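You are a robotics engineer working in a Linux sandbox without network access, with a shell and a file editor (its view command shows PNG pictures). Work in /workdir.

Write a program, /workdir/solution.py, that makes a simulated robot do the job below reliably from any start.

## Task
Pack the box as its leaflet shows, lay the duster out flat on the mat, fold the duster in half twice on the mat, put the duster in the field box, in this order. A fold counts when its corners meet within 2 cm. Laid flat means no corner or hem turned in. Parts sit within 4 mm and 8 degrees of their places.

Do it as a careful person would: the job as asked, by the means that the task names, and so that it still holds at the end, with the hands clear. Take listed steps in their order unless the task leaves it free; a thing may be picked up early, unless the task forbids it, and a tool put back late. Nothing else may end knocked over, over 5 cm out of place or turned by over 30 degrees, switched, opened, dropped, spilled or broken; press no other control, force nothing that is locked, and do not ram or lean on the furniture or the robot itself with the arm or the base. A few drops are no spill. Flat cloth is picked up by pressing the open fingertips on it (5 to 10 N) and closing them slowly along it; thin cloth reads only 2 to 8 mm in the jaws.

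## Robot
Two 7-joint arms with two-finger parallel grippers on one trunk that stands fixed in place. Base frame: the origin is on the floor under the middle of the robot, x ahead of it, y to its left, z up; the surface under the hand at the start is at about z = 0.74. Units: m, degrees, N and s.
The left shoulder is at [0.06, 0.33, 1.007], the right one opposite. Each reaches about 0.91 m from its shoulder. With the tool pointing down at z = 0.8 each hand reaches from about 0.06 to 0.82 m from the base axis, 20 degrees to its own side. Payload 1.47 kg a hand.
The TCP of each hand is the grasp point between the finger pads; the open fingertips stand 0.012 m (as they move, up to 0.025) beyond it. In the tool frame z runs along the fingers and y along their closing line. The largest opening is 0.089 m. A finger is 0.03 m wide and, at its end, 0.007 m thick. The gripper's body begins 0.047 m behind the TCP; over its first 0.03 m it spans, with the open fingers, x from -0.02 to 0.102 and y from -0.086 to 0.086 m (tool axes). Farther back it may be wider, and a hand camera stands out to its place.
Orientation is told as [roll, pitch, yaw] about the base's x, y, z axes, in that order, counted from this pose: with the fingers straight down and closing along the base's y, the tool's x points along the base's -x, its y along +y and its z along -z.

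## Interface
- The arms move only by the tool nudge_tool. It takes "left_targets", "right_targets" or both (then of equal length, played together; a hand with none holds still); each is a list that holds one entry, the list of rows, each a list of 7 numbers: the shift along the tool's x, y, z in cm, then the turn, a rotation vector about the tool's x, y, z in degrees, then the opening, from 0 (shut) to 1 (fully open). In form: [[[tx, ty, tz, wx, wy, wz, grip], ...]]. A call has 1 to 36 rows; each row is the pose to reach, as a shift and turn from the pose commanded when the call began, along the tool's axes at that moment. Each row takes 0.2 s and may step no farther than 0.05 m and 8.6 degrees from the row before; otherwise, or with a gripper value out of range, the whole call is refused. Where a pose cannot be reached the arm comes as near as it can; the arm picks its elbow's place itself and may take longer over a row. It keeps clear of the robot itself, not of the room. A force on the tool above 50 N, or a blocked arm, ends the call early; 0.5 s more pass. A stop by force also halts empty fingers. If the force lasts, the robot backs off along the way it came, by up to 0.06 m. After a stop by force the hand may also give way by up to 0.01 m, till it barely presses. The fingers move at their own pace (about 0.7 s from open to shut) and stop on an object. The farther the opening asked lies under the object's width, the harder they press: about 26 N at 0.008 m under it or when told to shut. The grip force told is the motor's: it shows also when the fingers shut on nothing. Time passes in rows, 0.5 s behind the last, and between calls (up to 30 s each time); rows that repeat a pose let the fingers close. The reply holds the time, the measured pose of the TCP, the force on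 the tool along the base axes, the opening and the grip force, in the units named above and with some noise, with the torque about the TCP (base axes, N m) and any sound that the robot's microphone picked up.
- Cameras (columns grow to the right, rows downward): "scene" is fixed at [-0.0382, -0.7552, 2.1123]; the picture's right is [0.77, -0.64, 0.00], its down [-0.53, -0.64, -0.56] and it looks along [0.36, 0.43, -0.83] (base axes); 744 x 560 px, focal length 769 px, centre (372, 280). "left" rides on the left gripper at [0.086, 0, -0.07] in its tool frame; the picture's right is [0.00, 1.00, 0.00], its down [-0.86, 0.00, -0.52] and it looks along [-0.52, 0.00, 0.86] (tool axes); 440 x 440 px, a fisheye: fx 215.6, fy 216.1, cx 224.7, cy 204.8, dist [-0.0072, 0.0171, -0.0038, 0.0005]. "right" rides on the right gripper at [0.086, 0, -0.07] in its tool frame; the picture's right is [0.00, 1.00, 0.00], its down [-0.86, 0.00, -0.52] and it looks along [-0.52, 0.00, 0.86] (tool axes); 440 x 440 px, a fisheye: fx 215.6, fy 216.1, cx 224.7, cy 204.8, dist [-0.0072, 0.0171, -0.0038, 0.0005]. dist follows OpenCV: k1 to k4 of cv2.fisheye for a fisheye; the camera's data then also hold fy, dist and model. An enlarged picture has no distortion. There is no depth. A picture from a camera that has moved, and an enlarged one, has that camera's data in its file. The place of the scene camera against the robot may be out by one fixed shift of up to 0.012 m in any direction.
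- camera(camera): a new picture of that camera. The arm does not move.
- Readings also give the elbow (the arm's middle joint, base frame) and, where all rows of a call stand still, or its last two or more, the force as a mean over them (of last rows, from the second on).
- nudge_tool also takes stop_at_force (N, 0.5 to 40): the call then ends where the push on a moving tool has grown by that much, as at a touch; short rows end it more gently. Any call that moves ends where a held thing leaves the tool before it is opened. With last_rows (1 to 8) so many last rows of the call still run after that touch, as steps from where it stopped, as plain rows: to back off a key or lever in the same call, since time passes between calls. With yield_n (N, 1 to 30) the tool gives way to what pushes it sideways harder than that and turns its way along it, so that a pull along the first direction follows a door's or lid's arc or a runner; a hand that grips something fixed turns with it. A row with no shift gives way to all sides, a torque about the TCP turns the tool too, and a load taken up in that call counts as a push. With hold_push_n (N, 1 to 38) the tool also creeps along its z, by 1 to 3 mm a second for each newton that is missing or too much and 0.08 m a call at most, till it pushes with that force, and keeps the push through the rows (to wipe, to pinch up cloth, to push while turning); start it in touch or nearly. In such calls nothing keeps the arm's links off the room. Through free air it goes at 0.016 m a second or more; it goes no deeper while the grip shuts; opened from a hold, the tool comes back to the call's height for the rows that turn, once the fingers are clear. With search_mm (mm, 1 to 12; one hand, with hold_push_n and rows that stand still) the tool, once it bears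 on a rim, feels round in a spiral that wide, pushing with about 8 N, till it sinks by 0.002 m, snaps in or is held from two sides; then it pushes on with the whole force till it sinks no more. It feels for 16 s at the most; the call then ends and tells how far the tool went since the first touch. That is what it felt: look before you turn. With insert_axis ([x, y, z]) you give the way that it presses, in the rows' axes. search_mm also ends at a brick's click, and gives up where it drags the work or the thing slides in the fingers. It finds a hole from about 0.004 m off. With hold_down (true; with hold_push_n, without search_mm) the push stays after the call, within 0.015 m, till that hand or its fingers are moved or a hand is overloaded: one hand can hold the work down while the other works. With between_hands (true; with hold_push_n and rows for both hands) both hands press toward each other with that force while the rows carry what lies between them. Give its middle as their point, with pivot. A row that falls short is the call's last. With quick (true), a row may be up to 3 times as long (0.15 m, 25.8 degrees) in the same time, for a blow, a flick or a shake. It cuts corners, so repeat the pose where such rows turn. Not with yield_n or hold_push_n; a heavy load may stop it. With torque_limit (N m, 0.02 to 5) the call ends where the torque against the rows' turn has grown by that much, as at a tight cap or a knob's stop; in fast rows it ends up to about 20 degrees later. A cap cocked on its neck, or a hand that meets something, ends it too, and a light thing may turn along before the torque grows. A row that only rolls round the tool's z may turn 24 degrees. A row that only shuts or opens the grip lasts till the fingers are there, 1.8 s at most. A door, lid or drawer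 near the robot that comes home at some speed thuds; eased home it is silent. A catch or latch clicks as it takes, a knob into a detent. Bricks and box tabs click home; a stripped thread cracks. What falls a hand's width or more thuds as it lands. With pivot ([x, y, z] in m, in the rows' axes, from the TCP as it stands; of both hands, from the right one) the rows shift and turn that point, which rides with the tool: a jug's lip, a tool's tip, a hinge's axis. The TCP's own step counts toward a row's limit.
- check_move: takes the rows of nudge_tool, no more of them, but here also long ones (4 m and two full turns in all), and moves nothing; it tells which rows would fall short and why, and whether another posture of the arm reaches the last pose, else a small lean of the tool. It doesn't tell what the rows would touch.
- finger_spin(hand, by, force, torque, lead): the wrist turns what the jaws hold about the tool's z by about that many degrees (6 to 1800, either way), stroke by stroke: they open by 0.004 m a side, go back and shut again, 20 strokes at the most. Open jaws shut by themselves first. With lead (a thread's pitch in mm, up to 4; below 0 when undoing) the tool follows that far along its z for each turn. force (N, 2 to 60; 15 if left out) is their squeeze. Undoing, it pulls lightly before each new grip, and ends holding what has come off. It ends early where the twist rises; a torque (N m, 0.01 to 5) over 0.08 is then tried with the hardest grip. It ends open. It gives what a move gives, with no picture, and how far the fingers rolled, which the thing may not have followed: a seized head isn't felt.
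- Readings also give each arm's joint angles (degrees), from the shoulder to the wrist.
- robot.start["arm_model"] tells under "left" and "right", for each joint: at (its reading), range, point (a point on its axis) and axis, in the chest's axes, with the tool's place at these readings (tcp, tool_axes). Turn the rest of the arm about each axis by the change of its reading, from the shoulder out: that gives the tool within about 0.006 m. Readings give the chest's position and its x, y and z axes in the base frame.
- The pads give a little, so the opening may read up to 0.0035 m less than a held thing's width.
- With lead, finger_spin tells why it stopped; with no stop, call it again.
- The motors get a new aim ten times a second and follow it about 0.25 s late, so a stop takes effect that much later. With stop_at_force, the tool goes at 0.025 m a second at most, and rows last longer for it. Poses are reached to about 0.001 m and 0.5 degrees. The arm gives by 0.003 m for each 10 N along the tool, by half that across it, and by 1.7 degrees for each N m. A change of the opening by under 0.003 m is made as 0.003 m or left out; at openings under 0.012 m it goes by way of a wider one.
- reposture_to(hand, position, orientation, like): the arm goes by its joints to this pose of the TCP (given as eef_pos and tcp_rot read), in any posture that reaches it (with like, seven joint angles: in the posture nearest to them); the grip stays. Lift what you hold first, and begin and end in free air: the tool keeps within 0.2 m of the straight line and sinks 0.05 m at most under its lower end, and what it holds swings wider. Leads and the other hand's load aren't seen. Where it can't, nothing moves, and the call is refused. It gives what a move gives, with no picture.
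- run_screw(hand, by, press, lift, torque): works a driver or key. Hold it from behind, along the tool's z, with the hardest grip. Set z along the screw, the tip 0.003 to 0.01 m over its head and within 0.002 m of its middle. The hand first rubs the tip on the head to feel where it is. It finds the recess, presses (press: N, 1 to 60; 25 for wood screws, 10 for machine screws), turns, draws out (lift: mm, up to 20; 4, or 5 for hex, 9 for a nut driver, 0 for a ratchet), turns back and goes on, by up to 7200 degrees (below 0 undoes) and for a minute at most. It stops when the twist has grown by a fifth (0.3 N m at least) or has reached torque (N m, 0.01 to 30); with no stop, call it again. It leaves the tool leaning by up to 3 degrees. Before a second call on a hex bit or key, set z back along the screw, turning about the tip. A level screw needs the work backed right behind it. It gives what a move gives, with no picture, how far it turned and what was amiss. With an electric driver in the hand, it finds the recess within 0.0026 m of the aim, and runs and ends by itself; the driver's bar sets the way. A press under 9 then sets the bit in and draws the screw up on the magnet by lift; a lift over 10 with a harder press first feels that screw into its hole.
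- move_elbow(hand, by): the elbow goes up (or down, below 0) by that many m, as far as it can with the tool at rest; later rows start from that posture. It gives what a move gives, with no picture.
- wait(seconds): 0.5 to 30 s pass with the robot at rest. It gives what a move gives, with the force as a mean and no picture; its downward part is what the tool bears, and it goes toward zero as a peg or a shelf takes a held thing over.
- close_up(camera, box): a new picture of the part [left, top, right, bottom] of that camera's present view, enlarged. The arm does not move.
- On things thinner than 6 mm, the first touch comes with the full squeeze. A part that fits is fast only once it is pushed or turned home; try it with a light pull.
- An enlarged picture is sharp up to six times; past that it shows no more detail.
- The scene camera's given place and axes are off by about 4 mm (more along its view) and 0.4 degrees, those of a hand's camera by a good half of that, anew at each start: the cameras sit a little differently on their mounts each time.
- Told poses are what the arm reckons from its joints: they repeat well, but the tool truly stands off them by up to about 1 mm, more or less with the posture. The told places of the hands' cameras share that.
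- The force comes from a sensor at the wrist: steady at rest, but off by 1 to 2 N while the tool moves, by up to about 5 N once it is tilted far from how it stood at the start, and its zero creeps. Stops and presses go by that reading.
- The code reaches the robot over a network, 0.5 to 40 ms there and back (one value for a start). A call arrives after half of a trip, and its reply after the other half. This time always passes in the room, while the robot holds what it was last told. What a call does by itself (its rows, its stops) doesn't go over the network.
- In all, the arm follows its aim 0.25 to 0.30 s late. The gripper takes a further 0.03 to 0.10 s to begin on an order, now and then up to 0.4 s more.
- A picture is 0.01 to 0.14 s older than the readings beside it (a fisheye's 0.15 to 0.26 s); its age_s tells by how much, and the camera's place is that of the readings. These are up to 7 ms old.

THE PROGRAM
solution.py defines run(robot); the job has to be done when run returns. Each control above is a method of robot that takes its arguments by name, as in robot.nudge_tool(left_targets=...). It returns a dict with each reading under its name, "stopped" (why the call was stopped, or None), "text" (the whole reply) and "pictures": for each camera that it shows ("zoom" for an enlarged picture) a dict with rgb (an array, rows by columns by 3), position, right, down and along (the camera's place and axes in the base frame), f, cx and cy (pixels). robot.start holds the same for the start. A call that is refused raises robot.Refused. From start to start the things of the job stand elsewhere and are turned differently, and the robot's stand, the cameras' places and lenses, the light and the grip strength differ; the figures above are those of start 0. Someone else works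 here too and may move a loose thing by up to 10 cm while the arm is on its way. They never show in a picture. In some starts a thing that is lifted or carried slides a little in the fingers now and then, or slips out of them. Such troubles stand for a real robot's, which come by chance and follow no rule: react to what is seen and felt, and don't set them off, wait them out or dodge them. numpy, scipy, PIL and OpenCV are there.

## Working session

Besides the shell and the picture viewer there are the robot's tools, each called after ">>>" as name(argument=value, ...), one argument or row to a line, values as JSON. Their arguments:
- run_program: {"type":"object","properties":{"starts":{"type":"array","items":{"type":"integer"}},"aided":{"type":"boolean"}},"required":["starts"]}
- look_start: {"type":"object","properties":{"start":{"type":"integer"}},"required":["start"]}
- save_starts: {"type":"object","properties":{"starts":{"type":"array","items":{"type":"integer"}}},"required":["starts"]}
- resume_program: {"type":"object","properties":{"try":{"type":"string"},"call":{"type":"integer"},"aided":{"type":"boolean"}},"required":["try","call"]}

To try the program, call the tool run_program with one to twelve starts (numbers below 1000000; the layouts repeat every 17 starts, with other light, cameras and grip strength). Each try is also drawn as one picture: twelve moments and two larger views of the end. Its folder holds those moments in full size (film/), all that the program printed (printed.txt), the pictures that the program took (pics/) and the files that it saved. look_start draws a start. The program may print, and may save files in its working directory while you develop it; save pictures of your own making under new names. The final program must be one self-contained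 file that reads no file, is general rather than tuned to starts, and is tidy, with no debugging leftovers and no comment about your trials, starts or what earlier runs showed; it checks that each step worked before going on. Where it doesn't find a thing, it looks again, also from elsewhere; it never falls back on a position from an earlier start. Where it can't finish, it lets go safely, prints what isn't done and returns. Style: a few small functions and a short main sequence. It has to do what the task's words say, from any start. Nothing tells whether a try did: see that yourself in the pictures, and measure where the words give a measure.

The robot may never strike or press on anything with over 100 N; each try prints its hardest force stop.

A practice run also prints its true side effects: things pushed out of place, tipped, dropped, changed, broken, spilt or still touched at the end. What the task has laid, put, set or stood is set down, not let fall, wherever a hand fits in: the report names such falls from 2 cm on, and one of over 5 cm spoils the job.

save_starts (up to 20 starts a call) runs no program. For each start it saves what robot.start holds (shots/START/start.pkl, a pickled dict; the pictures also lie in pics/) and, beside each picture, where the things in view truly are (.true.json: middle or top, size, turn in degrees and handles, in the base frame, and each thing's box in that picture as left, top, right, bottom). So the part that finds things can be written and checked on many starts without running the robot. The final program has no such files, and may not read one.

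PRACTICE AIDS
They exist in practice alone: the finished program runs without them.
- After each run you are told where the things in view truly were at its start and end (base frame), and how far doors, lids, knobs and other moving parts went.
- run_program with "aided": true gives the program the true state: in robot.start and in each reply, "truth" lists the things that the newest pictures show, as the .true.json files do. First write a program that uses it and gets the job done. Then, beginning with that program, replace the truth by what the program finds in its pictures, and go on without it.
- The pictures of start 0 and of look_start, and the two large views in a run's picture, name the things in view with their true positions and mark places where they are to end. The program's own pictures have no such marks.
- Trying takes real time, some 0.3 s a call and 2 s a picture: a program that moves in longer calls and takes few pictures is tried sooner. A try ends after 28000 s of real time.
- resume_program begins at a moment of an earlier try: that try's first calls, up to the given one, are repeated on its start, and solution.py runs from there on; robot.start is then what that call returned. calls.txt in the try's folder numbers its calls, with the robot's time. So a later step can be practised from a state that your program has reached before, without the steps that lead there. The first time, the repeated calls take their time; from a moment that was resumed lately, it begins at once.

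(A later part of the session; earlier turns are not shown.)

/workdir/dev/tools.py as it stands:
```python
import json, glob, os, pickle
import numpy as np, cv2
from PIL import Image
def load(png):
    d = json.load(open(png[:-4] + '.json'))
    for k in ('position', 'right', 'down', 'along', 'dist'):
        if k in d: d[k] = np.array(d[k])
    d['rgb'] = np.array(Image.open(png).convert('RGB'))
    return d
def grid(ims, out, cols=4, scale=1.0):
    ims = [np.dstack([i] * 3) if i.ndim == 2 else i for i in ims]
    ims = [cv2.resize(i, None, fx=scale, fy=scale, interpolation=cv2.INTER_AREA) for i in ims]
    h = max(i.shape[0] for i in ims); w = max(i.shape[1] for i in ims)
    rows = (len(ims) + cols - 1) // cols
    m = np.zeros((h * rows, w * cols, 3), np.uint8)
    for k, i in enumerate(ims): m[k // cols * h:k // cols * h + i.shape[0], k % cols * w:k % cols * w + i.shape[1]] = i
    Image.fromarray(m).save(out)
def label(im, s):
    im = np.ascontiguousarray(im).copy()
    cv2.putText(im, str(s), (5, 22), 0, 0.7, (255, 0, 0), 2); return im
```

```bash
cd /workdir && cat dev/see.py dev/debug.py dev/guard.py dev/mk.sh dev/main_cloth.py dev/main_pack.py dev/sum.sh
```

```text
# ---------------------------------------------------------------- seeing the duster

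DUSTER = np.array([0.410, 0.311])


def yellowness(rgb):
    r, g, b = cv2.split(cv2.GaussianBlur(rgb.astype(np.float32), (0, 0), 0.8))
    return np.where(g > 0.6 * r, (np.minimum(r, g) - b) / (r + g + b + 15), 0).astype(np.float32)


def largest(mask):
    labels, n = ndimage.label(mask)
    return ndimage.binary_fill_holes(labels == 1 + np.argmax(np.bincount(labels.ravel())[1:])) if n else mask


class Rect:
    """A level rectangle: its middle, the bearing of its first side, and its two side lengths."""

    def __init__(self, x, y, angle, length, width):
        self.centre, self.angle, self.size = np.array([x, y]), angle, np.array([length, width])
        self.axes = np.array([unit(angle), unit(angle + 90)])

    def at(self, a, b):
        """The point at these shares (-1 to 1) of the half sides."""
        return self.centre + (np.array([a, b]) * self.size / 2) @ self.axes

    def outside(self, points):
        """How far the points lie outside the rim; negative inside."""
        return (abs((points - self.centre) @ self.axes.T) - self.size / 2).max(-1)

    def corners(self):
        return np.array([self.at(a, b) for a, b in ((1, 1), (-1, 1), (-1, -1), (1, -1))])


class Outline:
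    """The outline of the yellow cloth in a picture, laid on a level plan."""

    def __init__(self, pic, plan, allowed=True):
        self.image = sample(pic, plan.points)
        self.plan = plan
        rough = largest(ndimage.binary_opening((sample(pic, plan.points, yellowness(pic['rgb'])) > 0.13) & allowed, iterations=2))
        if rough.sum() * plan.res ** 2 < 0.003:
            raise Trouble('the duster is not in sight')
        tint = self.image.astype(np.float32) @ np.float32([0.5, 0.5, -1])
        core = ndimage.binary_erosion(rough, iterations=7)
        level = cv2.GaussianBlur(tint * core, (0, 0), 10) / (cv2.GaussianBlur(np.float32(core), (0, 0), 10) + 1e-6)
        self.mask = largest(core | rough & (tint > 0.5 * level))
        self.area = self.mask.sum() * plan.res ** 2
        self.centre = plan.xy(np.argwhere(self.mask).mean(0)[::-1])
        raw = max(cv2.findContours(self.mask.astype(np.uint8), cv2.RETR_EXTERNAL, cv2.CHAIN_APPROX_NONE)[0], key=len)
        raw = ndimage.gaussian_filter1d(plan.xy(raw[:, 0]), 1.5, axis=0, mode='wrap')
        arc = np.r_[0, np.cumsum(np.linalg.norm(np.diff(raw, axis=0), axis=1))]
        self.rim = np.stack([np.interp(np.arange(0, arc[-1], 0.001), arc, raw[:, i]) for i in (0, 1)], 1)
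        if cv2.contourArea(np.float32(self.rim), oriented=True) < 0:
            self.rim = self.rim[::-1]

    def nearest(self, p):
        return self.rim[np.argmin(np.linalg.norm(self.rim - p, axis=1))]

    def tips(self, span=30, widest=135):
        """Convex bends of the outline as (point, inward bearing, angle), sharpest first."""
        ahead, behind = (np.roll(self.rim, -k, 0) - self.rim for k in (span, -span))
        first = np.degrees(np.arctan2(ahead[:, 1], ahead[:, 0]))
        angle = (np.degrees(np.arctan2(behind[:, 1], behind[:, 0])) - first) % 360
        peaks = np.flatnonzero((angle == ndimage.minimum_filter1d(angle, span + 1, mode='wrap')) & (angle < widest))
        return [(self.rim[i], first[i] + angle[i] / 2, angle[i]) for i in sorted(peaks, key=lambda i: angle[i])]

    def sides(self):
        """Pairs of tips that may end a side of the cloth, as (flaw, first tip, second tip, full length), counterclockwise."""
        tips = [(np.argmin(np.linalg.norm(self.rim - p, axis=1)), p, angle) for p, _, angle in self.tips(widest=150)]
        for (i, p, a), (j, q, b) in itertools.permutations(tips, 2):
            bow = (np.roll(self.rim, -i, 0)[:(j - i) % len(self.rim)] - p) @ unit(bearing(q - p) - 90)
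            if 0.24 < dist(p, q) < 0.44 and bow.max() < 0.06:
                length = DUSTER[int(dist(p, q) < 0.335)]
                yield abs(dist(p, q) - length) + 0.5 * bow.max() - 0.3 * bow.min() + 0.0006 * (abs(a - 92) + abs(b - 92)), p, q, length

    def fit(self, size, free=False):
        """The rectangle of this size (if free: of about this size) that the most of the outline follows."""
        rim, trials = self.rim[::4], []
        for angle in range(0, 180, 2):
            axes = np.array([unit(angle), unit(angle + 90)])
            lo, hi = np.percentile(rim @ axes.T, [4, 96], axis=0) + [size / 2, -size / 2]
            trials += [[*(np.array([a, b]) @ axes), angle, *size] for a in (lo[0], hi[0]) for b in (lo[1], hi[1])]
        start = min(trials, key=lambda t: abs(np.clip(Rect(*t).outside(rim), -0.015, 0.04)).mean())
        n = 5 if free else 3
        best = optimize.least_squares(lambda v: Rect(*v, *start[n:]).outside(rim), start[:n], loss='cauchy',
                                      f_scale=0.003, x_scale=[1, 1, 200, 1, 1][:n]).x
        return Rect(*best, *start[n:])

    def corner_gaps(self, rect):
        return np.array([dist(c, self.nearest(c)) for c in rect.corners()])
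import time as _time
np.set_printoptions(precision=3, suppress=True, linewidth=250)
_T0 = _time.time()
_LOG = open('log.txt', 'w')
def _things(r):
    t = r.get('truth')
    return [] if t is None else t['things'] if isinstance(t, dict) else t
def _find(r, name):
    return [t for t in _things(r) if t['name'] == name]
_n = [0]
def note(*w):
    if w[0] == 'sent':
        r = w[1]
        extra = [l[:150] for l in r['text'].split('\n') if not l.startswith(('time_s', 'left_', 'right_', 'chest', 'left joints allow', 'right joints allow', 'stops so far'))]
        s = f"  [{_time.time()-_T0:.0f}s sim {r['time_s']}] {w[2]} rows " + ' | '.join(f"{h[0]} {r[h+'_eef_pos']} {r[h+'_tcp_rot']} F {r[h+'_force']} w {r[h+'_gripper_width']} e {np.round(r[h+'_elbow'],2).tolist()} q7 {r[h+'_joint angles'][6]:.0f}" for h in HANDS) + (f'\n  NOTE {extra}' if extra else '')
    elif w[0] == 'picture':
        d = _find(w[1], 'duster')
        s = "  picture" + (f" TRUTH {d[0]['own_corners']} open {d[0]['lies_open']} top {d[0]['top_z']}" if d else '')
    else:
        s = ' '.join(str(v) for v in w)
    _LOG.write(s + '\n'); _LOG.flush()
def show(name, im):
    _n[0] += 1
    cv2.imwrite(f'dbg{_n[0]:02d}_{name}.png', im[..., ::-1] if im.ndim == 3 else im)
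def resumed(robot):
    if 'left' not in (robot.start.get('pictures') or {}):
        pics = {c: robot.camera(camera=c)['pictures'][c] for c in HANDS}
        robot.start['pictures'] = pics
def jaws(arms, h, name, r=0.045):
    A = arms.axes(h); p = arms.pos(h)
    pts = [p + A @ [0, b * r, 0.015 + c * r] for b in (-1, 1) for c in (-1, 1)]
    cam = lens(arms, h); uv = project(cam, np.array([p + A @ [0, 0, 0.015]]))[0]; k = int(r / 0.12 * 216)
    reply = arms.robot.close_up(camera=h, box=[int(np.clip(v, 0, 440)) for v in (uv[0] - k, uv[1] - k, uv[0] + k, uv[1] + k)])
    note('picture', reply)
    show(name + h[0], reply['pictures']['zoom']['rgb'])
def spot(arms, h, p, name, r=0.05):
    pic = arms.zoom(h, [[p[0] + a * r, p[1] + b * r, TABLE] for a in (-1, 1) for b in (-1, 1)])
    show(name + h[0], pic['rgb'])
def draw(o, marks=(), rect=None):
    im = o.image.copy()
    px = lambda p: tuple(int(v) for v in ((np.asarray(p[:2]) - o.plan.origin) / o.plan.res)[::-1])
    for p in marks:
        cv2.circle(im, px(p), 7, (255, 0, 0), 2)
    if rect is not None:
        for p in rect.corners():
            cv2.circle(im, px(p), 2, (0, 0, 255), -1)
    return im[::-1, ::-1]
def variant(robot, n, salt=0):
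    return int(abs(np.asarray(robot.start['pictures']['scene']['position']).sum()) * 1e4 // (1 + 6 * salt)) % n
def layout(robot):
    T = {0: [0.694, 0.086], 1: [0.592, 0.066], 2: [0.619, 0.193], 3: [0.666, 0.005], 4: [0.688, 0.021], 5: [0.691, 0.079], 6: [0.652, 0.01], 7: [0.58, 0.056], 8: [0.673, 0.103], 9: [0.575, 0.004], 10: [0.607, 0.083], 11: [0.612, 0.044], 13: [0.625, 0.031], 14: [0.607, 0.072], 15: [0.614, 0.017], 16: [0.622, 0.074]}
    c = _find(robot.start, 'duster')[0]['centre'][:2]
    return min(T, key=lambda k: dist(T[k], c))
def truth_of(arms):
    return _find(arms.robot.close_up(camera='left', box=[0, 0, 440, 440]), 'duster') or _find(arms.robot.close_up(camera='right', box=[0, 0, 440, 440]), 'duster')
def report(d, o, rect, name):
    C = sorted(rect.corners(), key=lambda c: (c[0] < rect.centre[0], c[1] < rect.centre[1]))
    show(name, draw(o, rect=rect)[40:640, 60:660])
    T = truth_of(d.arms)
    note('REPORT', name, round(d.arms.state['time_s']), 's share', round(o.area / DUSTER.prod(), 3), 'off', round(1000 * abs(rect.outside(o.rim)).max()), 'gaps', [round(1000 * dist(c, o.nearest(c))) for c in C],
         *(('true', [round(1000 * min(dist(c, t[:2]) for t in T[0]['own_corners'])) - 6 for c in C], T[0]['lies_open'], T[0]['top_z']) if T else ()))
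def meet(arms, name, rect=None):
    T = truth_of(arms)
    if T:
        C = np.array(T[0]['own_corners']); D = np.linalg.norm(C[:, None] - C, axis=2) * 1000
        note('STAGE', name, round(arms.state['time_s']), 's', *(() if rect is None else (rect.size.round(3),)), 'd', sorted(int(v) for v in D[np.triu_indices(4, 1)] if v < 200), 'top', T[0]['top_z'], 'open', T[0]['lies_open'])
        note('corners', name, C.tolist())
def side(arms, name, hands=HANDS, box=(125, 110, 325, 310)):
    ims = []
    for h in hands:
        reply = arms.robot.close_up(camera=h, box=list(box))
        ims.append(reply['pictures']['zoom']['rgb'])
    T = _find(reply, 'duster')
    note('SIDE', name, {h: arms.width(h) for h in HANDS}, T and T[0]['own_corners'])
    show(name, np.hstack(ims))
import pickle as _pickle
_KEPT = []
_LAST = [[]]
_note0 = note
def note(*w):
    if w[0] == 'picture':
        _LAST[0] = _things(w[1])
    _note0(*w)
def keep(name, pic, arms):
    _KEPT.append(dict(name=name, pic={k: v for k, v in pic.items() if not (isinstance(v, np.ndarray) and v.ndim == 2)}, pos=arms.pos('right'), axes=arms.axes('right'), width=arms.width('right'), things=_LAST[0], time=arms.state['time_s']))
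    _pickle.dump(_KEPT, open('data.pkl', 'wb'))
def truth_near(kind, place):
    T = [t for t in _LAST[0] if t['name'] == kind.name]
    if not T:
        return None
    c = put(place, [0, 0, kind.size[2] / 2])
    t = min(T, key=lambda t: dist(t['centre'], c))
    return 'true-est', np.round((t['centre'] - c) * 1000, 1).tolist(), 'yaw', 0 if kind.round else round(wrap(t['yaw'] - bearing(place[:, 0]), 180 if kind is PACK else 360), 1), 'tilt', t['tilt']


_run = run
def run(robot):
    try:
        _run(robot)
    except Exception:
        import traceback
        note(traceback.format_exc())
        print('EXC', traceback.format_exc().strip().split('\n')[-1][:100])
cd /workdir; cat dev/core.py dev/debug.py dev/see.py dev/fit.py dev/models.py dev/pack.py dev/cloth.py dev/$1 dev/guard.py > solution.py; python3 -m py_compile solution.py


CAP = 260
def run(robot):
    arms = Arms(robot)
    mat = np.array(_find(robot.start, 'mat')[0]['top'][:2])
    d = Duster(arms, mat)
    rect = d.second_fold(d.first_fold(d.lay_flat()))
    d.stow(rect, [0.343, mat[1] - 0.445])
    meet(arms, 'stowed')


CAP = 190
def run(robot):
    arms = Arms(robot)
    mat = locate_mat(arms)
    note('MAT', mat)
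    arms.move({'left': [Duster(arms, mat).parked('left')]}, quick=True)
    p = Packer(arms, mat)
    p.pack()
    print('packed', p.packed)
# usage: sum.sh run
for d in $(ls -d runs/$1_start* | sort -t t -k3 -n); do echo "== ${d##*start}: $(grep -E '^(FLAT|TROUBLE|STAGE|hang|widths|REPORT|HOLD|stretched)' $d/log.txt | sed -E "s/widths //; s/'left': /L/; s/'right': /R/; s/0\.00([0-9]+)/\1/g; s/FLAT\? /@F/; s/REPORT /@/; s/STAGE /@/; s/VARIANT /V/; s/share //; s/, /,/g; s/hang (0\.[0-9]{2}).*/h\1/; s/TROUBLE/!!/; s/stretched [0-9.]* /s/; s/HOLD/H/; s/[{}]//g" | tr '\n' ' ' | sed 's/@/\n  /g')"; done | cut -c1-220
```

```bash
cd /workdir && cat dev/pack.py
```

```text
# ---------------------------------------------------------------- packing the box

HOVER = 0.93                        # height of the TCP with the fingertips over the tallest part
SLIDE = 0.02                        # how far a part may slide down in the jaws
SUNK = FOAM_TOP - BOX_FLOOR
# Spots on the mat, from its middle: for changing a grip, and for parts that are in the way.
NEAR_SPOTS, FAR_SPOTS = [(-0.12, -0.13), (-0.12, -0.03)], [(-0.1, 0.07), (-0.18, 0.09), (-0.06, 0)]


def hand_place(q):
    """The hand at a pose, as a place whose z runs from the fingertips to the wrist and whose x points away from the camera."""
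    return np.r_[np.c_[orient(q[3], q[4:6]) @ TOOL_DOWN, q[:3]], [[0, 0, 0, 1]]]


def tips(width):
    """How far the fingertips stand beyond the TCP."""
    return LOW - TABLE - retreat(width / FULL_OPEN)


def backed(q, by):
    """A pose drawn back along the fingers."""
    return np.r_[put(hand_place(q), [0, 0, by]), q[3:]]


def clearance(q, points):
    """The least gap between the hand at a pose and these points."""
    u, v, rise = put(np.linalg.inv(hand_place(q)), points).T
    rise, half = rise + tips(q[6] * FULL_OPEN), q[6] * FULL_OPEN / 2
    fingers = [abs(u) - 0.0175, 0.9 * (abs(v) - half - 0.007 - 0.47 * rise), -rise]
    body = [u - 0.025, -u - 0.105, abs(v) - 0.088, 0.79 * abs(v) - 0.61 * u - 0.088, 0.07 - rise]
    return min(np.max(fingers, 0).min(), np.max(body, 0).min())


class Grip:
    """A hold on a part: the place of the hand in the part's axes, and the width between the jaws."""

    def __init__(self, kind, hand):
        self.kind, self.hand = kind, hand
        self.width = kind.size[int(abs(hand[1, 1]) > 0.7)]
        self.fits = upright(hand) and (kind.round or abs(hand[1, 1]) > 0.7 and (kind is PACK or hand[0, 0] < 0))
        self.squeeze = 0.005 if kind.round else 0.008

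    def pose(self, place, gap=None):
        """The hand's pose with the part at this place, and the jaws shut on it or this much wider."""
        hand = place @ self.hand
        yaw, lean = angles(hand[:3, :3] @ TOOL_DOWN)
        ahead = azimuth('right', hand[:3, 3])
        return pose(hand[:3, 3], ahead + (yaw - ahead) % 360, lean, (self.width + (gap or -self.squeeze)) / FULL_OPEN)

    def place(self, q):
        """Where the part is with the hand at this pose."""
        return hand_place(q) @ np.linalg.inv(self.hand)

    def clearance(self, q, points):
        """The least gap between these points and the hand with its part."""
        return min(clearance(q, points), self.kind.clearance(self.place(q), points))


def grip_at(kind, fingertips):
    """The grip with the fingertips at this place in the part's axes."""
    return Grip(kind, moved(fingertips, [0, 0, tips(Grip(kind, fingertips).width)]))


def grips_from_above(kind, place):
    """The grips on the upper end of a standing part or across a lying one, as (flaw, grip)."""
    if abs(place[2, 2]) > 0.7:
        end = np.eye(4) if upright(place) else moved(np.eye(4), 2 * kind.middle, [180, 0, 0])
        for turn, rise in itertools.product(range(0, 360, 10 if kind.round else 90), (0, 0.005, 0.01, 0.015)):
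            grip = grip_at(kind, end @ frame(0, 0, turn, kind.hold + rise))
            yield 0.3 * rise + 0.01 * (not grip.fits), grip
    else:
        for turn, roll, along, sink in itertools.product((0, 180), (0, -22, 22), (0, -0.012, 0.012, -0.024, 0.024), (0.012, 0.004, -0.008)):
            middle = put(place, [0, 0, 0.45 * kind.shoulder + along])
            depth = min(sink, middle[2] - TABLE - (0.014 if roll else 0.003))
            if depth > (0.001 if kind.round else 0.011 + middle[2] - put(place, kind.corners)[:, 2].max()):
                fingertips = moved(moved(frame(*middle[:2], bearing(place[:, 2]) + turn, middle[2]), [0, 0, 0], [roll, 0, 0]), [0, 0, -depth])
                yield 0.1 * abs(along) - 0.3 * depth + 0.0004 * abs(roll), grip_at(kind, np.linalg.inv(place) @ fingertips)


class Packer:
    def __init__(self, arms, mat):
        self.arms, self.mat, self.error, self.gains = arms, mat, np.zeros(6), np.ones(3)
        self.box, self.loose, self.packed, self.grip = None, [], 0, None
        self.suspect, self.failed, self.searches = None, [], 0
        # The backs of the signs on the next table.
        self.signs = np.array([[x, mat[1] - 0.69, z] for x in np.arange(0.2, 0.9, 0.01) for z in (0.76, 0.88, 1.005)])

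    def slot(self, index):
        return moved(self.box, [FOAM_X, SLOTS[index][1], BOX_FLOOR], [0, 0, -90])

    def known(self):
        return self.loose + [(SLOTS[i][0], self.slot(i)) for i in range(self.packed)]

    def missing(self):
        kinds = [kind for kind, _ in SLOTS]
        return [kind for kind in dict.fromkeys(kinds) if kinds.count(kind) > sum(k is kind for k, _ in self.known())]

    def obstacles(self, but=None):
        walls = [put(self.box, beads(corners)) for corners, _ in RIM + FOAM + HOLES]
        return np.vstack([put(place, kind.skin) for kind, place in self.known() if place is not but] + walls + [self.signs])

    def go(self, poses, **options):
        if not self.arms.move({'right': poses}, **options):
            raise Trouble('the hand was stopped on its way')

    # ---- looking

    def view(self, centre, height, yaw=90):
        self.arms.aim_camera({'right': reaching('right', [*(np.asarray(centre[:2]) - 0.05 * unit(yaw)), height], yaw, 1)})

    def look(self, points, error=None):
        pic = remounted(self.arms.zoom('right', points), self.error if error is None else error)
        return {**pic, 'rgb': np.uint8(np.clip(pic['rgb'] * self.gains, 0, 255))}

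    def locate_box(self):
        """Finds the box, and from two opposite views its exact place and the error of the camera's mount."""
        stages = [(0.015, RIM + FOAM), (0.008, RIM + FOAM)] + [(reach, RIM + FOAM + HOLES) for reach in (0.004, 0.002, 0.001)]
        for centre in self.mat + [[0, -0.44], [-0.08, -0.55], [-0.08, -0.3]]:
            self.view(centre, 1.14)
            pic = self.look(square(centre, (0.3, 0.24)))
            box, self.gains = find_box(pic, centre), self.gains * colour_gains(pic)
            if box is not None:
                pics = []
                for yaw in (270, 90):
                    self.view(put(box, [FOAM_X, 0, 0]), 0.99, yaw)
                    pics.append(self.look(square(box[:2, 3], (0.15, 0.14), TABLE + BOX[2]), np.zeros(6)))
                box, share, error = fit_box(pics, box, stages, calibrate=True)
                note('BOX', box[:2, 3] * 1000, round(bearing(box[:, 0]), 2), round(share, 2), error * [1e3, 1e3, 1e3, 1, 1, 1])  # debug
                if share > 0.3:
                    self.box, self.error = box, self.error if self.packed else error
                    return
        raise Trouble('the field box is not in sight')

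    def may_rest(self, kind, centre, radius, in_slots):
        """A test whether a place is near this point, within reach, and clear of the foam and of the known parts."""
        to_foam, known = np.linalg.inv(moved(self.box, [FOAM_X, 0, 0])), [put(place, k.middle) for k, place in self.known()]

        def allowed(place):
            spine = put(place, np.outer(np.linspace(0, 2, 5), kind.middle))
            return (dist(spine[2, :2], centre[:2]) < radius and dist(spine[2, :2], SHOULDER['right'][:2]) < 0.69 and 0.2 < spine[2, 0] < 0.735
                    and (in_slots and upright(place) or (abs(put(to_foam, spine)) > [0.03, 0.125, FOAM_TOP - 0.01]).any(1).all())
                    and all(dist(spine[2], middle) > 0.022 for middle in known))
        return allowed

    def explained(self):
        """The solids whose colours in a picture need no other part to explain them."""
        parts = [(put(place, kind.corners), colour) for kind, place in self.known() for _, colour in kind.solids + kind.labels]
        return parts + [(put(self.box, corners), 'wood') for corners, _ in HOLES]

    def examine(self, kind, middle):
        """Looks at a spot from two sides, and lists the part if it is there."""
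        over, pics = [middle[0], max(middle[1], self.mat[1] - 0.59), 0.975], []
        for yaw in (90, 270) if self.arms.now('right')[3] < 180 else (270, 90):
            self.arms.aim_camera({'right': reaching('right', over, yaw + (0, 40, -30)[self.searches % 3], 0.6)})
            pics.append(self.look(square(middle, (0.095, 0.095), 0.785)))
            keep('examine', pics[-1], self.arms)  # debug
        score, place = find_in_space(pics, kind, self.may_rest(kind, middle, 0.06, True), self.explained())
        note('EXAMINE', kind.name, middle, round(score, 2), *(() if place is None else (put(place, kind.middle), 'tilt', round(np.degrees(np.arccos(place[2, 2]))), truth_near(kind, place))))  # debug
        if score > max(0.52, 0.62 - 0.025 * self.searches) and self.may_rest(kind, middle, 0.08, True)(place):
            flat = levelled(kind, place)
            self.loose.append((kind, flat if abs(put(flat, kind.corners) - put(place, kind.corners)).max() < 0.008 else place))

    def survey(self):
        """Lists the parts that are not packed yet. While some are missing, it looks farther round, and for fallen ones."""
        self.loose, examined = [], []
        near, aside = (put(self.box, [0.165, -0.01, 0])[:2], 90), (self.mat + [-0.14, -0.03], 90)
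        others = [(self.box[:2, 3], 90), (put(self.box, [0.2, -0.03, 0])[:2], 270), (self.mat + [0.08, -0.17], 270), (near[0] + [0.05, -0.1], 90)]
        for index, (centre, yaw) in enumerate([near, aside, near] + others + [aside]):
            self.view(centre, 1.14, yaw)
            pic = self.look(square(centre + [0.04, 0], (0.17, 0.22), 0.82))
            keep('survey', pic, self.arms)  # debug
            for kind in self.missing():
                found = find_standing(pic, kind, self.may_rest(kind, centre, 0.3, False))
                note('SURVEY', index, kind.name, [(round(s, 2), np.round(p[:2, 3] * 1000).tolist(), round(bearing(p[:, 0]))) for s, p in found if s > 0.4])  # debug
                for score, place in found:
                    if score > (0.72 if kind is CHECKER else 0.62) and kind is not self.suspect and kind in self.missing():
                        self.loose.append((kind, place))
            for kind in self.missing() if index > 1 else ():
                for score, place in find_fallen(pic, kind, self.may_rest(kind, centre, 0.3, True), self.explained())[:20]:
                    middle = put(place, kind.middle)
                    fresh = all(dist(middle[:2], m[:2]) > 0.05 for k, m in examined if k is kind) and self.may_rest(kind, centre, 0.3, True)(place)
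                    if fresh and score > (0.6 if kind is PACK else 0.5) - 0.035 * (index - 2) and kind in self.missing():
                        examined.append((kind, middle))
                        self.examine(kind, middle)
            if not self.missing():
                return

    def seated(self):
        """Whether the next slot holds its part."""
        kind, place = SLOTS[self.packed][0], self.slot(self.packed)
        q = pose([*place[:2, 3], HOVER + 0.01], bearing(self.box[:, 0]) + 90, grip=0.6)
        if dist(q[:3], self.arms.pos('right')) > 0.02:
            self.arms.aim_camera({'right': q})
        pic = self.look(put(place, prism(0.07, 0.07, SUNK, kind.size[2])))
        keep('placed', pic, self.arms)  # debug
        score = max(resemblance(pic, kind, moved(place, [x, y, 0]), SUNK)[0] for x in (-0.002, 0, 0.002) for y in (-0.002, 0, 0.002))
        note('SEATED', kind.name, round(score, 2), truth_near(kind, place))  # debug
        return score > 0.6

    # ---- taking

    def grips(self, kind, place):
        """The ways to take a part, as (merit, grip)."""
        others = self.obstacles(but=place)
        others = np.vstack([others[np.linalg.norm(others[:, :2] - place[:2, 3], axis=1) < 0.25], [0, 0, 0]])
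        for flaw, grip in grips_from_above(kind, place):
            q = grip.pose(place, 0.012)
            gap, strain = clearance(q, others), wrist_turn('right', q, q[3])
            failures = sum(dist(q[:3], f[:3]) < 0.01 and abs(q[3] - f[3]) < 30 for f in self.failed)
            if gap > 0.002 and strain < 166 and failures < 2:
                yield (min(gap, 0.012) - flaw - 0.00001 * abs(q[3] - 90) - 0.1 * max(0, hull(q)[:, 0].max() - 0.75)
                       - 0.0003 * max(0, strain - 150) - 0.005 * failures), grip

    def choose(self):
        """The part for the next slot or, if the fingers have no room there, a part beside it."""
        wanted = [(kind, place) for kind, place in self.loose if kind is SLOTS[self.packed][0]]
        self.searches = 0 if wanted else self.searches + 1
        if not wanted:
            raise Trouble('the next part is not in sight')
        apart = [min(dist(put(place, kind.middle)[:2], put(w, k.middle)[:2]) for k, w in wanted) for kind, place in self.loose]
        options = [(merit - 0.02 * (not upright(place)) - 10 * d, (kind, place))
                   for d, (kind, place) in zip(apart, self.loose) if d < 0.15 for merit, _ in self.grips(kind, place)]
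        return max(options, key=lambda option: option[0], default=(0, wanted[0]))[1]

    def inspect(self, kind, place, q):
        """Corrects a standing part's place by a close look from above this pose."""
        height = max(HOVER, *(put(p, k.corners)[:, 2].max() + 0.045 for k, p in self.loose))
        if self.arms.pos('right')[2] < 1:
            self.go([self.arms.now('right') + 0.06 * UP, pose([*q[:2], 0.99], q[3], grip=q[6])], quick=True)
        self.arms.aim_camera({'right': pose([*q[:2], height], q[3], grip=q[6])})
        pic = self.look(put(place, prism(0.07, 0.07, 0, kind.size[2])))
        keep('hover', pic, self.arms)  # debug
        score, seen = next(iter(find_standing(pic, kind, lambda p: dist(p[:2, 3], place[:2, 3]) < 0.03)), (0, place))
        note('HOVER', round(score, 2), np.round(seen[:2, 3] * 1000, 1), round(bearing(seen[:, 0]), 1), upright(seen), truth_near(kind, seen))  # debug
        if score < 0.6:
            raise Trouble('the part is not where it was')
        place[:] = seen

    def approach(self, kind, place):
        """The grip for a part, or None. Over one that was only seen from afar, it hovers till a close look confirms its place."""
        arms, afar = self.arms, kind is not self.suspect and place[2, 2] > 0.999 and place[2, 3] < TABLE + 0.001
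        for looks in range(5):
            def here(q):
                return looks > 0 and dist(q[:2], arms.pos('right')[:2]) < 0.015 and abs(q[3] - arms.now('right')[3]) < 25
            _, grip = max(self.grips(kind, place), key=lambda g: g[0] + 0.003 * here(g[1].pose(place)), default=(0, None))
            note('GRIP', kind.name, *(() if grip is None else (grip.fits, grip.pose(place), 'gap', round(clearance(grip.pose(place, 0.012), self.obstacles(but=place)), 4))))  # debug
            if grip is None or not afar or here(grip.pose(place)):
                break
            self.inspect(kind, place, grip.pose(place, 0.012))
        return grip

    def descend(self, q, last, force):
        """Goes to a pose from above, and feels its way over the last stretch along the fingers."""
        near = backed(q, last)
        self.go([near + max(0, self.arms.pos('right')[2] - near[2]) * UP, near], step=0.035)
        self.arms.move({'right': [q]}, stop_at_force=force)

    def take(self, grip, place):
        arms, q = self.arms, grip.pose(place, 0.012)
        self.failed.append(q)
        self.descend(q, put(np.linalg.inv(hand_place(q)) @ place, grip.kind.corners)[:, 2].max() + tips(grip.width) + 0.008, 6)
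        note('TAKE', 1000 * (arms.pos('right') - q[:3]), arms.force('right'))  # debug
        if dist(arms.pos('right'), q[:3]) > 0.007:
            raise Trouble('the fingers meet something')
        arms.send({'right': [arms.but('right', grip=grip.pose(place)[6])] * 2})
        self.grip = Grip(grip.kind, np.linalg.inv(place) @ hand_place(arms.now('right')))
        self.loose = [(k, p) for k, p in self.loose if p is not place]
        self.check_hold()
        self.failed.pop()

    def pull_clear(self, kind, place):
        """Slides or rolls a lying part sideways, into the open, under the shut fingertips."""
        things, middle = self.obstacles(but=place), put(place, [0, 0, 0.5 * kind.shoulder])
        sides = bearing(place[:, 2]) + np.array([90, -90])
        side = max(sides, key=lambda b: kind.clearance(frame(*0.03 * unit(b), 0, 0.03) @ place, things) + clearance(
            pose([*(middle[:2] + 0.04 * unit(b)), LOW], b), things))
        top = np.r_[middle[:2] + 0.004 * unit(side), middle[2] + tips(0)]
        poses = [pose(top, azimuth('right', top) + (yaw - azimuth('right', top)) % 360) for yaw in (side, side + 180)]
        q = max(poses, key=lambda q: min(0.003, clearance(q + 0.012 * UP, things)) - 0.001 * max(0, wrist_turn('right', q, q[3]) - 150))
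        stroke, gain = (0.018, 0.009) if kind.round else (0.035, 0.035)
        for done in np.arange(0, 0.03, gain):
            self.descend(shifted(q, side, done), 0.04, 2)
            self.arms.send({'right': [shifted(self.arms.now('right'), side, t * stroke) for t in (0, 0.2, 0.4, 0.6, 0.8, 1, 1)]}, hold_push_n=4)
            note('PULL', self.arms.pos('right'), self.arms.force('right'))  # debug
            self.go([self.arms.now('right') + 0.012 * UP])
        self.let_go()

    def holding(self):
        return self.grip is not None and abs(self.arms.width('right') - self.grip.width) < 0.003

    def check_hold(self):
        if not self.holding():
            raise Trouble('the part is not in the jaws')

    # ---- putting

    def carry(self, goal):
        """Carries the part to a little above this pose, just high enough to clear what stands on the way even if it slides."""
        start, things, goal = self.arms.now('right'), self.obstacles(), goal + (SLIDE + 0.01) * UP
        way = np.linspace(start, goal, 30)
        height = next((z for z in np.arange(max(start[2] + SLIDE, goal[2]), 1.04, 0.005)
                       if all(self.grip.clearance(q + (z - SLIDE - q[2]) * UP, things) > 0.008 for q in way)), 1.04)
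        note('CARRY', round(height, 3))  # debug
        self.go([np.r_[q[:2], height, q[3:6], goal[6]] for q in (start, start, goal)] + [goal] * 3, step=0.04)
        self.check_hold()

    def regauge(self):
        """Sees how the upright part really sits in the jaws."""
        kind, q = self.grip.kind, self.arms.now('right')
        place = self.grip.place(q)
        pic = self.look(put(place, prism(0.06, 0.06, -0.03, kind.size[2])))
        keep('held', pic, self.arms)  # debug
        seen, score = fit_held(pic, kind, place)
        rel = np.linalg.inv(place) @ seen  # debug
        note('HELD', round(score, 2), rel[:3, 3] * 1000, Rot.from_matrix(rel[:3, :3]).as_rotvec(degrees=True), truth_near(kind, seen))  # debug
        if score > 0.6:
            self.grip = Grip(kind, np.linalg.inv(seen) @ hand_place(q))

    def lower(self, q, force):
        """Goes down toward a pose till the part bears on something; returns the way that is left."""
        self.arms.move({'right': [q - 0.004 * UP]}, step=0.005, stop_at_force=force)
        note('DOWN', round(1000 * (self.arms.pos('right')[2] - q[2]), 1), self.arms.force('right'), self.arms.state['right_torque'])  # debug
        return self.arms.pos('right')[2] - q[2]

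    def let_go(self):
        """Opens the jaws a little and draws the fingers out along their length."""
        arms = self.arms
        q, self.grip = arms.but('right', grip=min(1, (arms.width('right') + 0.012) / FULL_OPEN)), None
        back = backed(q, 0.045)
        high = back + max(0, HOVER + 0.01 - back[2]) * UP
        arms.send({'right': [q]})
        arms.move({'right': [back, high] + [pose(high[:3], q[3], grip=q[6])] * 2})

    def insert(self):
        arms, kind = self.arms, self.grip.kind
        self.grip = Grip(kind, frame(0, 0, 180, self.grip.hand[2, 3]))
        self.carry(self.grip.pose(self.slot(self.packed)) + (BOX[2] - BOX_FLOOR) * UP)
        pic = self.look(put(self.slot(self.packed), prism(0.16, 0.12, 0.03, 0.04)))
        keep('slot', pic, arms)  # debug
        box, share, _ = fit_box([pic], self.box, [(reach, RIM + FOAM + HOLES) for reach in (0.003, 0.0015, 0.001)])
        note('SLOT', (put(box, [FOAM_X, SLOTS[self.packed][1], 0]) - self.slot(self.packed)[:3, 3])[:2] * 1000, round(bearing(box[:, 0]), 2), round(share, 2))  # debug
        if share < 0.38:
            raise Trouble('the box is not where it was')
        self.box = box
        self.regauge()
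        q = self.grip.pose(self.slot(self.packed))
        self.go([q + (SUNK + 0.012) * UP, q + (SUNK + 0.006) * UP])
        if self.lower(q, 5) > SUNK - 0.008 and self.holding():
            arms.send({'right': [arms.now('right')] * 3}, hold_push_n=10, search_mm=4)
            note('SEARCH', 1000 * (arms.pos('right') - q[:3]), arms.force('right'), arms.state['right_torque'])  # debug
        if arms.pos('right')[2] - q[2] > SUNK - 0.008:
            raise Trouble('the part does not find its slot')
        self.let_go()

    def set_down(self, place, spots, turns, room=0.02):
        """Puts the part on the mat, tilted as at this place, at the spot and turn that leave room and spare the wrist."""
        grip, things = self.grip, self.obstacles()

        def resting(spot, turn):
            turned = frame(0, 0, turn) @ place
            corners = put(turned, grip.kind.corners)
            return frame(*(self.mat + spot - corners.mean(0)[:2]), 0, TABLE - corners[:, 2].min()) @ turned

        def merit(place):
            q = grip.pose(place, 0.03)
            return min(room, grip.clearance(q, things)) - 0.001 * max(0, wrist_turn('right', q, q[3]) - 130)
        place = max((resting(spot, turn) for spot in spots for turn in turns), key=merit)
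        self.carry(grip.pose(place))
        self.lower(grip.pose(place), 2.5)
        self.let_go()
        return place

    def set_aside(self, spots):
        """Puts the part on the mat; if it is upright, turned so that it can be taken as its slot needs it."""
        place = levelled(self.grip.kind, self.grip.place(self.arms.now('right')))
        self.set_down(place, spots, np.arange(-90, 90, 30) - bearing(place[:, 0 if abs(place[2, 2]) > 0.7 else 2]))

    def stand_up(self):
        """Lays the lying part on the mat, takes it aslant there and tips it upright."""
        kind, heading = self.grip.kind, azimuth('right', self.mat + NEAR_SPOTS[0]) + 90
        place = levelled(kind, self.grip.place(self.arms.now('right')))
        middle = put(self.set_down(place, NEAR_SPOTS, [heading - bearing(place[:, 2])], 0.05), kind.middle)
        listed = len(self.loose)
        self.examine(kind, middle)
        if len(self.loose) == listed or abs(self.loose[-1][1][2, 2]) > 0.3:
            raise Trouble('the part does not lie where it was laid')
        place = self.loose[-1][1]
        tip = put(place, [0, 0, kind.hold - 0.012])
        aslant = moved(frame(*tip[:2], bearing(place[:, 2]), max(tip[2] - 0.003, TABLE + 0.014)), [0, 0, 0], [0, 50, 0])
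        self.take(grip_at(kind, np.linalg.inv(place) @ aslant), place)
        self.go([self.grip.pose(place) + 0.07 * UP])
        self.set_down(np.eye(4), NEAR_SPOTS, [heading + 90 - bearing(self.grip.hand[:, 1])], 0.04)

    def handle(self, kind, place):
        """Brings a part one step nearer to its slot, or out of the way. Tells whether it went into its slot."""
        grip = self.approach(kind, place)
        if grip is None:
            if abs(place[2, 2]) > 0.7:
                raise Trouble('the fingers have no room')
            self.pull_clear(kind, place)
            return False
        self.take(grip, place)
        if kind is not SLOTS[self.packed][0]:
            self.set_aside(FAR_SPOTS)
        elif place[2, 2] < -0.7:
            self.set_down(moved(np.eye(4), [0, 0, 0], [0, 130, 0]), NEAR_SPOTS, azimuth('right', self.mat + NEAR_SPOTS[0]) + np.array([90, -90]), 0.04)
        elif not upright(place):
            self.stand_up()
        elif not grip.fits:
            self.set_aside(NEAR_SPOTS + FAR_SPOTS)
        else:
            self.insert()
            return True
        return False

    def recover(self):
        """After trouble, frees the hand and sees anew where the box is."""
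        try:
            if self.holding():
                self.set_aside(NEAR_SPOTS + FAR_SPOTS)
        except Trouble:
            pass
        self.let_go()
        self.locate_box()

    def pack(self):
        self.locate_box()
        for attempt in range(40):
            kind = SLOTS[self.packed][0]
            try:
                self.survey()
                kind, place = self.choose()
                self.packed += self.handle(kind, place) and self.seated()
                self.suspect = None if upright(place) else kind
            except Trouble as trouble:
                note('TROUBLE', trouble, [(t['name'][:6], t['centre'], t['tilt']) for t in _things(self.arms.robot.camera(camera='right')) if t['name'] == kind.name])  # debug
                self.recover()
                self.packed += self.seated()
                self.suspect = kind
            if self.arms.state['time_s'] > CAP: return  # debug
            if self.packed == len(SLOTS):
                return
        raise Trouble('the box is not packed')


def locate_mat(arms):
    """The middle of the mat, as the left hand's camera sees it."""
    for centre, yaw in (([0.48, 0.07], 270), ([0.48, 0.07], 90), ([0.44, 0.15], 250), ([0.5, 0], 270)):
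        arms.aim_camera({'left': reaching('left', [*(centre - 0.05 * unit(yaw)), 1.2], yaw, 1)})
        mat = find_mat(arms.zoom('left', square(centre, (0.32, 0.4))), centre)
        if mat is not None:
            return mat
    raise Trouble('the mat is not in sight')
```

```bash
cd /workdir && sh dev/sum.sh 029 | head -90; ls runs | grep -E '^(029|054)' | tr '\n' ' '; cat dev/x23.py; cat dev/sheet.py
```

```text
== 0: 
  None 4 s 0.202 off 113 gaps [15,221,117,327] true [58,243,150,339] 0.17 0.81 L47 h0.34 R45 h0.45 L35 h0.45 R15 !! the duster slipped 
  failed 84 s 0.227 off 153 gaps [21,45,294,293] true [102,36,294,283] 0.23 0.797 L65 h0.38 R25 h0.49 L2 s0.5 R25 s0.258 
  unfurled 193 s 0.915 off 46 gaps [35,5,32,10] true [37,-4,45,-3] 0.91 0.765 H 0.046 (L-5.164573264422728,R-5.164573264422728,0.38,1) L27,R27 
  redrawn 221 s 0.97 off 16 gaps [21,7,1,17] true [18,15,1,13] 0.95 0.753 
  ironed 242 s 0.973 off 16 gaps [15,9,1,15] true [10,11,-1,16] 0.95 0.757 H 0.035 (L-6.463420065607238,R-6.463420065607238,0.38,-1) L2,R25 
  redrawn 270 s 0.999 off 12 gaps [9,11,9,17] true [6,0,-1,24] 0.98 0.755 
== 2: 
  None 4 s 0.193 off 127 gaps [307,326,18,40] true [337,401,28,29] 0.2 0.819 L0.0116 h0.35 R43 h0.41 L32 h0.46 R23 s0.467 R23 s0.351 
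  unfurled 122 s 0.813 off 67 gaps [83,11,28,11] true [84,3,47,1] 0.8 0.77 H 0.046 (L-11.407619751881327,R-11.407619751881327,0.29,1) L23,R2 
  redrawn 147 s 0.955 off 29 gaps [35,5,4,12] true [35,4,-1,0] 0.93 0.758 
  ironed 169 s 1.025 off 7 gaps [5,1,2,10] true [6,-2,-2,0] 0.99 0.753 L29,R35 
  fold 206 s [0.421 0.157] d [9,20] top 0.755 open 0.51 L84,R29 
== 5: 
  None 4 s 0.175 off 121 gaps [337,313,80,1] true [372,398,107,20] 0.17 0.827 L55 h0.52 R29 s0.487 R19 s0.356 
  unfurled 83 s 0.344 off 136 gaps [271,79,54,7] true [291,84,49,23] 0.36 0.768 R55 h0.23 L29 h0.43 R36 h0.43 L29 h0.37 R36 h0.45 L31 s0.432 R29 s0.341 
  unfurled 243 s 0.839 off 71 gaps [79,13,31,4] true [77,5,32,-1] 0.84 0.775 H 0.033 (L-11.185478875378607,R-11.185478875378607,0.29,1) L24,R29 
  redrawn 268 s 0.982 off 11 gaps [10,15,6,5] true [-1,20,4,-4] 0.97 0.757 
== 6: 
  None 4 s 0.183 off 121 gaps [150,300,19,217] true [159,299,34,246] 0.18 0.808 L59 h0.35 R41 h0.50 L24 s0.458 R24 s0.35 
  unfurled 108 s 0.912 off 47 gaps [38,2,35,1] true [34,-3,35,1] 0.9 0.765 H 0.013 (L-4.122958677127315,R-4.122958677127315,0.29,1) L24,R27 
  redrawn 132 s 0.971 off 9 gaps [13,9,10,4] true [10,1,9,0] 0.98 0.759 
  ironed 154 s 1.015 off 5 gaps [4,2,1,1] true [-5,-2,0,-1] 1.0 0.757 L27,R27 
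  fold 201 s [0.417 0.156] d [5,7] top 0.751 open 0.51 L24,R27 
  fold 229 s [0.198 0.158] d [5,11,13,17,22,24] top 0.777 open 0.25 R51 
  stowed 253 s d [5,16,55,60,72,76] top 0.785 open 0.24 
== 8: 
  None 4 s 0.172 off 129 gaps [169,332,2,212] true [173,327,0,217] 0.17 0.835 L77 h0.34 R29 h0.43 L32 h0.49 R26 s0.456 R29 s0.358 
  unfurled 128 s 0.8 off 78 gaps [97,15,30,3] true [94,1,54,-1] 0.79 0.766 H 0.024 (L87.08596006426484,R87.08596006426484,0.38,1) L29,R32 
  redrawn 159 s 0.973 off 18 gaps [25,24,8,5] true [17,14,5,-5] 0.96 0.759 
  ironed 182 s 1.013 off 5 gaps [4,7,2,2] true [-1,2,-4,1] 1.0 0.756 
== 9: 
  None 4 s 0.201 off 123 gaps [1,135,210,322] true [8,143,203,324] 0.22 0.803 R57 h0.43 L19 h0.49 R19 s0.483 R24 s0.367 
  unfurled 107 s 0.426 off 155 gaps [278,44,36,8] true [308,47,25,2] 0.44 0.77 R0.0111 h0.36 L81 h0.43 R27 h0.46 L35 s0.469 R24 s0.329 
  unfurled 226 s 0.827 off 77 gaps [87,12,36,4] true [88,11,32,2] 0.82 0.777 H 0.036 (L89.33800112936574,R89.33800112936574,0.38,1) L19,R19 
  redrawn 257 s 1.004 off 5 gaps [4,7,4,6] true [-5,2,-2,-1] 0.99 0.75 
== 10: 
  None 4 s 0.187 off 116 gaps [342,277,116,3] true [342,329,124,77] 0.2 0.8 L73 h0.35 R35 h0.44 L88 h0.41 R32 h0.43 L27 s0.434 R25 s0.259 
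  unfurled 138 s 0.816 off 70 gaps [79,24,34,12] true [91,23,22,10] 0.83 0.773 H 0.031 (L-5.8979639387395935,R-5.8979639387395935,0.38,1) L27,R27 
  redrawn 164 s 0.952 off 31 gaps [40,9,5,9] true [53,6,-3,1] 0.96 0.758 
  ironed 182 s 0.981 off 17 gaps [23,0,2,1] true [28,-1,2,0] 0.99 0.755 H 7 (L5.779483242938113,R5.779483242938113,0.38,-1) L27,R15 !! the duster slipped 
  failed 212 s 0.661 off 123 gaps [7,30,173,81] true [0,51,213,78] 0.67 0.782 L32 h0.43 R32 h0.48 L25 s0.433 R32 s0.286 
  unfurled 317 s 0.869 off 54 gaps [10,3,58,43] true [0,-1,89,44] 0.87 0.765 
== 11: 
  None 4 s 0.179 off 126 gaps [325,166,214,5] true [342,163,220,-4] 0.19 0.805 L68 h0.37 R24 h0.56 L24 s0.502 R27 s0.368 
  unfurled 105 s 0.876 off 64 gaps [65,0,28,5] true [78,0,31,7] 0.86 0.762 H 0.048 (L2.0928645404571284,R2.0928645404571284,0.29,-1) L36,R27 
  redrawn 131 s 0.96 off 24 gaps [9,1,30,19] true [9,0,34,13] 0.93 0.766 
  ironed 155 s 0.952 off 22 gaps [18,3,19,18] true [17,0,16,16] 0.93 0.766 H 0.027 (L-2.5345937487081756,R-2.5345937487081756,0.29,1) L27,R2 
  redrawn 182 s 1.011 off 12 gaps [17,9,15,15] true [15,9,11,14] 0.98 0.76 
  ironed 205 s 1.033 off 4 gaps [4,0,1,4] true [0,0,-4,1] 1.0 0.756 L27,R27 
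  fold 242 s [0.424 0.157] d [10,17] top 0.756 open 0.51 L27,R32 
  fold 270 s [0.217 0.158] d [6,19,25,32,33,34] top 0.769 open 0.26 R4 
  stowed 293 s d [6,15,16,25,32,34] top 0.775 open 0.25 
== 13: 
  None 4 s 0.193 off 155 gaps [222,255,2,203] true [233,240,24,240] 0.2 0.8 L55 h0.36 R28 h0.43 L21 h0.52 R85 s0.45 R28 s0.393 
  unfurled 119 s 0.953 off 26 gaps [28,4,0,2] true [25,-1,-2,0] 0.94 0.758 
  ironed 140 s 1.01 off 3 gaps [3,3,2,1] true [-1,7,-4,-1] 0.99 0.757 L23,R28 
  fold 179 s [0.415 0.159] d [9,27] top 0.756 open 0.52 L39,R32 
  fold 207 s [0.207 0.164] d [8,27,27,28,34,35] top 0.762 open 0.26 R64 
  stowed 229 s d [9,25,28,41,43,48] top 0.771 open 0.26 
== 14: 
  None 4 s 0.197 off 133 gaps [276,329,11,73] true [322,377,7,66] 0.21 0.82 L92 h0.35 R19 h0.55 L12 L0.012 s0.484 R24 s0.311 
  unfurled 116 s 0.816 off 61 gaps [75,12,52,1] true [100,4,37,-1] 0.83 0.775 H 0.012 (L89.18389196148864,R89.18389196148864,0.38,1) L19,R24 
  redrawn 146 s 0.983 off 12 gaps [1,17,8,1] true [3,19,-4,-4] 0.97 0.761 
  ironed 168 s 0.991 off 6 gaps [0,3,4,0] true [4,-6,-2,3] 0.99 0.751 
== 15: 
  None 4 s 0.16 off 115 gaps [350,72,312,12] true [384,52,331,9] 0.18 0.815 L82 h0.35 R43 h0.42 L2 h0.50 R27 s0.495 R27 s0.35 
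  unfurled 128 s 0.988 off 9 gaps [13,2,7,0] true [13,3,7,-3] 0.97 0.765 
  ironed 150 s 1.013 off 5 gaps [5,1,2,0] true [5,4,-2,-3] 0.99 0.756 L27,R27 
  fold 192 s [0.42  0.156] d [7,21] top 0.757 open 0.51 L31,R27 
  fold 218 s [0.218 0.158] d [10,17,21,22,27,34] top 0.769 open 0.27 R43 
  stowed 241 s d [15,19,23,36,42,55] top 0.786 open 0.24 
== 16: 
  None 4 s 0.18 off 140 gaps [310,312,22,63] true [335,373,15,60] 0.18 0.822 L95 h0.32 R91 h0.43 L35 h0.46 R18 s0.47 R32 s0.353 
  unfurled 124 s 0.789 off 82 gaps [61,9,72,48] true [70,6,104,46] 0.78 0.771 H 0.02 (L84.27767158672131,R84.27767158672131,0.38,1) L28,R28 
  redrawn 154 s 0.986 off 16 gaps [2,22,15,5] true [-1,14,10,1] 0.95 0.752 
  ironed 175 s 1.01 off 10 gaps [1,15,5,1] true [-5,7,-2,5] 0.99 0.749 H 0.018 (L0.6321840813498625,R0.6321840813498625,0.38,-1) L28,R73 
  redrawn 205 s 1.013 off 13 gaps [0,13,19,4] true [-1,12,8,3] 0.99 0.752 
  ironed 226 s 1.015 off 12 gaps [3,13,17,5] true [-1,4,11,0] 0.99 0.752 H 0.044 (L-86.12372452584623,R93.87627547415377,0.38,-1) L24,R38 
  redrawn 257 s 0.962 off 21 gaps [16,1,7,18] true [15,-3,24,28] 0.93 0.762 !! a hand was stopped on its way 
  failed 272 s 0.739 off 108 gaps [17,12,81,123] true [14,-2,64,76] 0.79 0.761 
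029_start0 029_start10 029_start11 029_start13 029_start14 029_start15 029_start16 029_start2 029_start5 029_start6 029_start8 029_start9 054_start4 

CAP = 999
def run(robot):
    resumed(robot)
    arms = Arms(robot)
    d = Duster(arms, [0.482, 0.024])
    s = d.check_fold(np.array([0.4405, 0.072]), DUSTER * [1.01, 0.51])
    note('TRIAL', s.middle(0, 0), s.middle(1, 0), (s.middle(0, 0) - [0.4405, 0.072]) @ s.rect.axes.T, (s.middle(1, 0) - [0.4405, 0.072]) @ s.rect.axes.T)
    d.second_fold(s)
import sys,glob,re
sys.path.insert(0,'/workdir/dev')
from tools import *
# usage: sheet.py out run starts(comma) pattern(regex) scale cols
out,run,starts,pat,scale=sys.argv[1:6]
rows=[]
for s in starts.split(','):
    fs=[f for f in sorted(glob.glob(f'/workdir/runs/{run}_start{s}/dbg*.png')) if re.search(pat,f.split('/')[-1])]
    rows.append([label(np.array(Image.open(f).convert('RGB')),f"{s} {f.split('/')[-1][3:-4]}") for f in fs])
if len(sys.argv)>6:
    ims=[i for r in rows for i in r]; cols=int(sys.argv[6])
else:
    cols=max(len(r) for r in rows); ims=[i for r in rows for i in r+[np.zeros((8,8,3),np.uint8)]*(cols-len(r))]
grid(ims,out,cols,float(scale))
```

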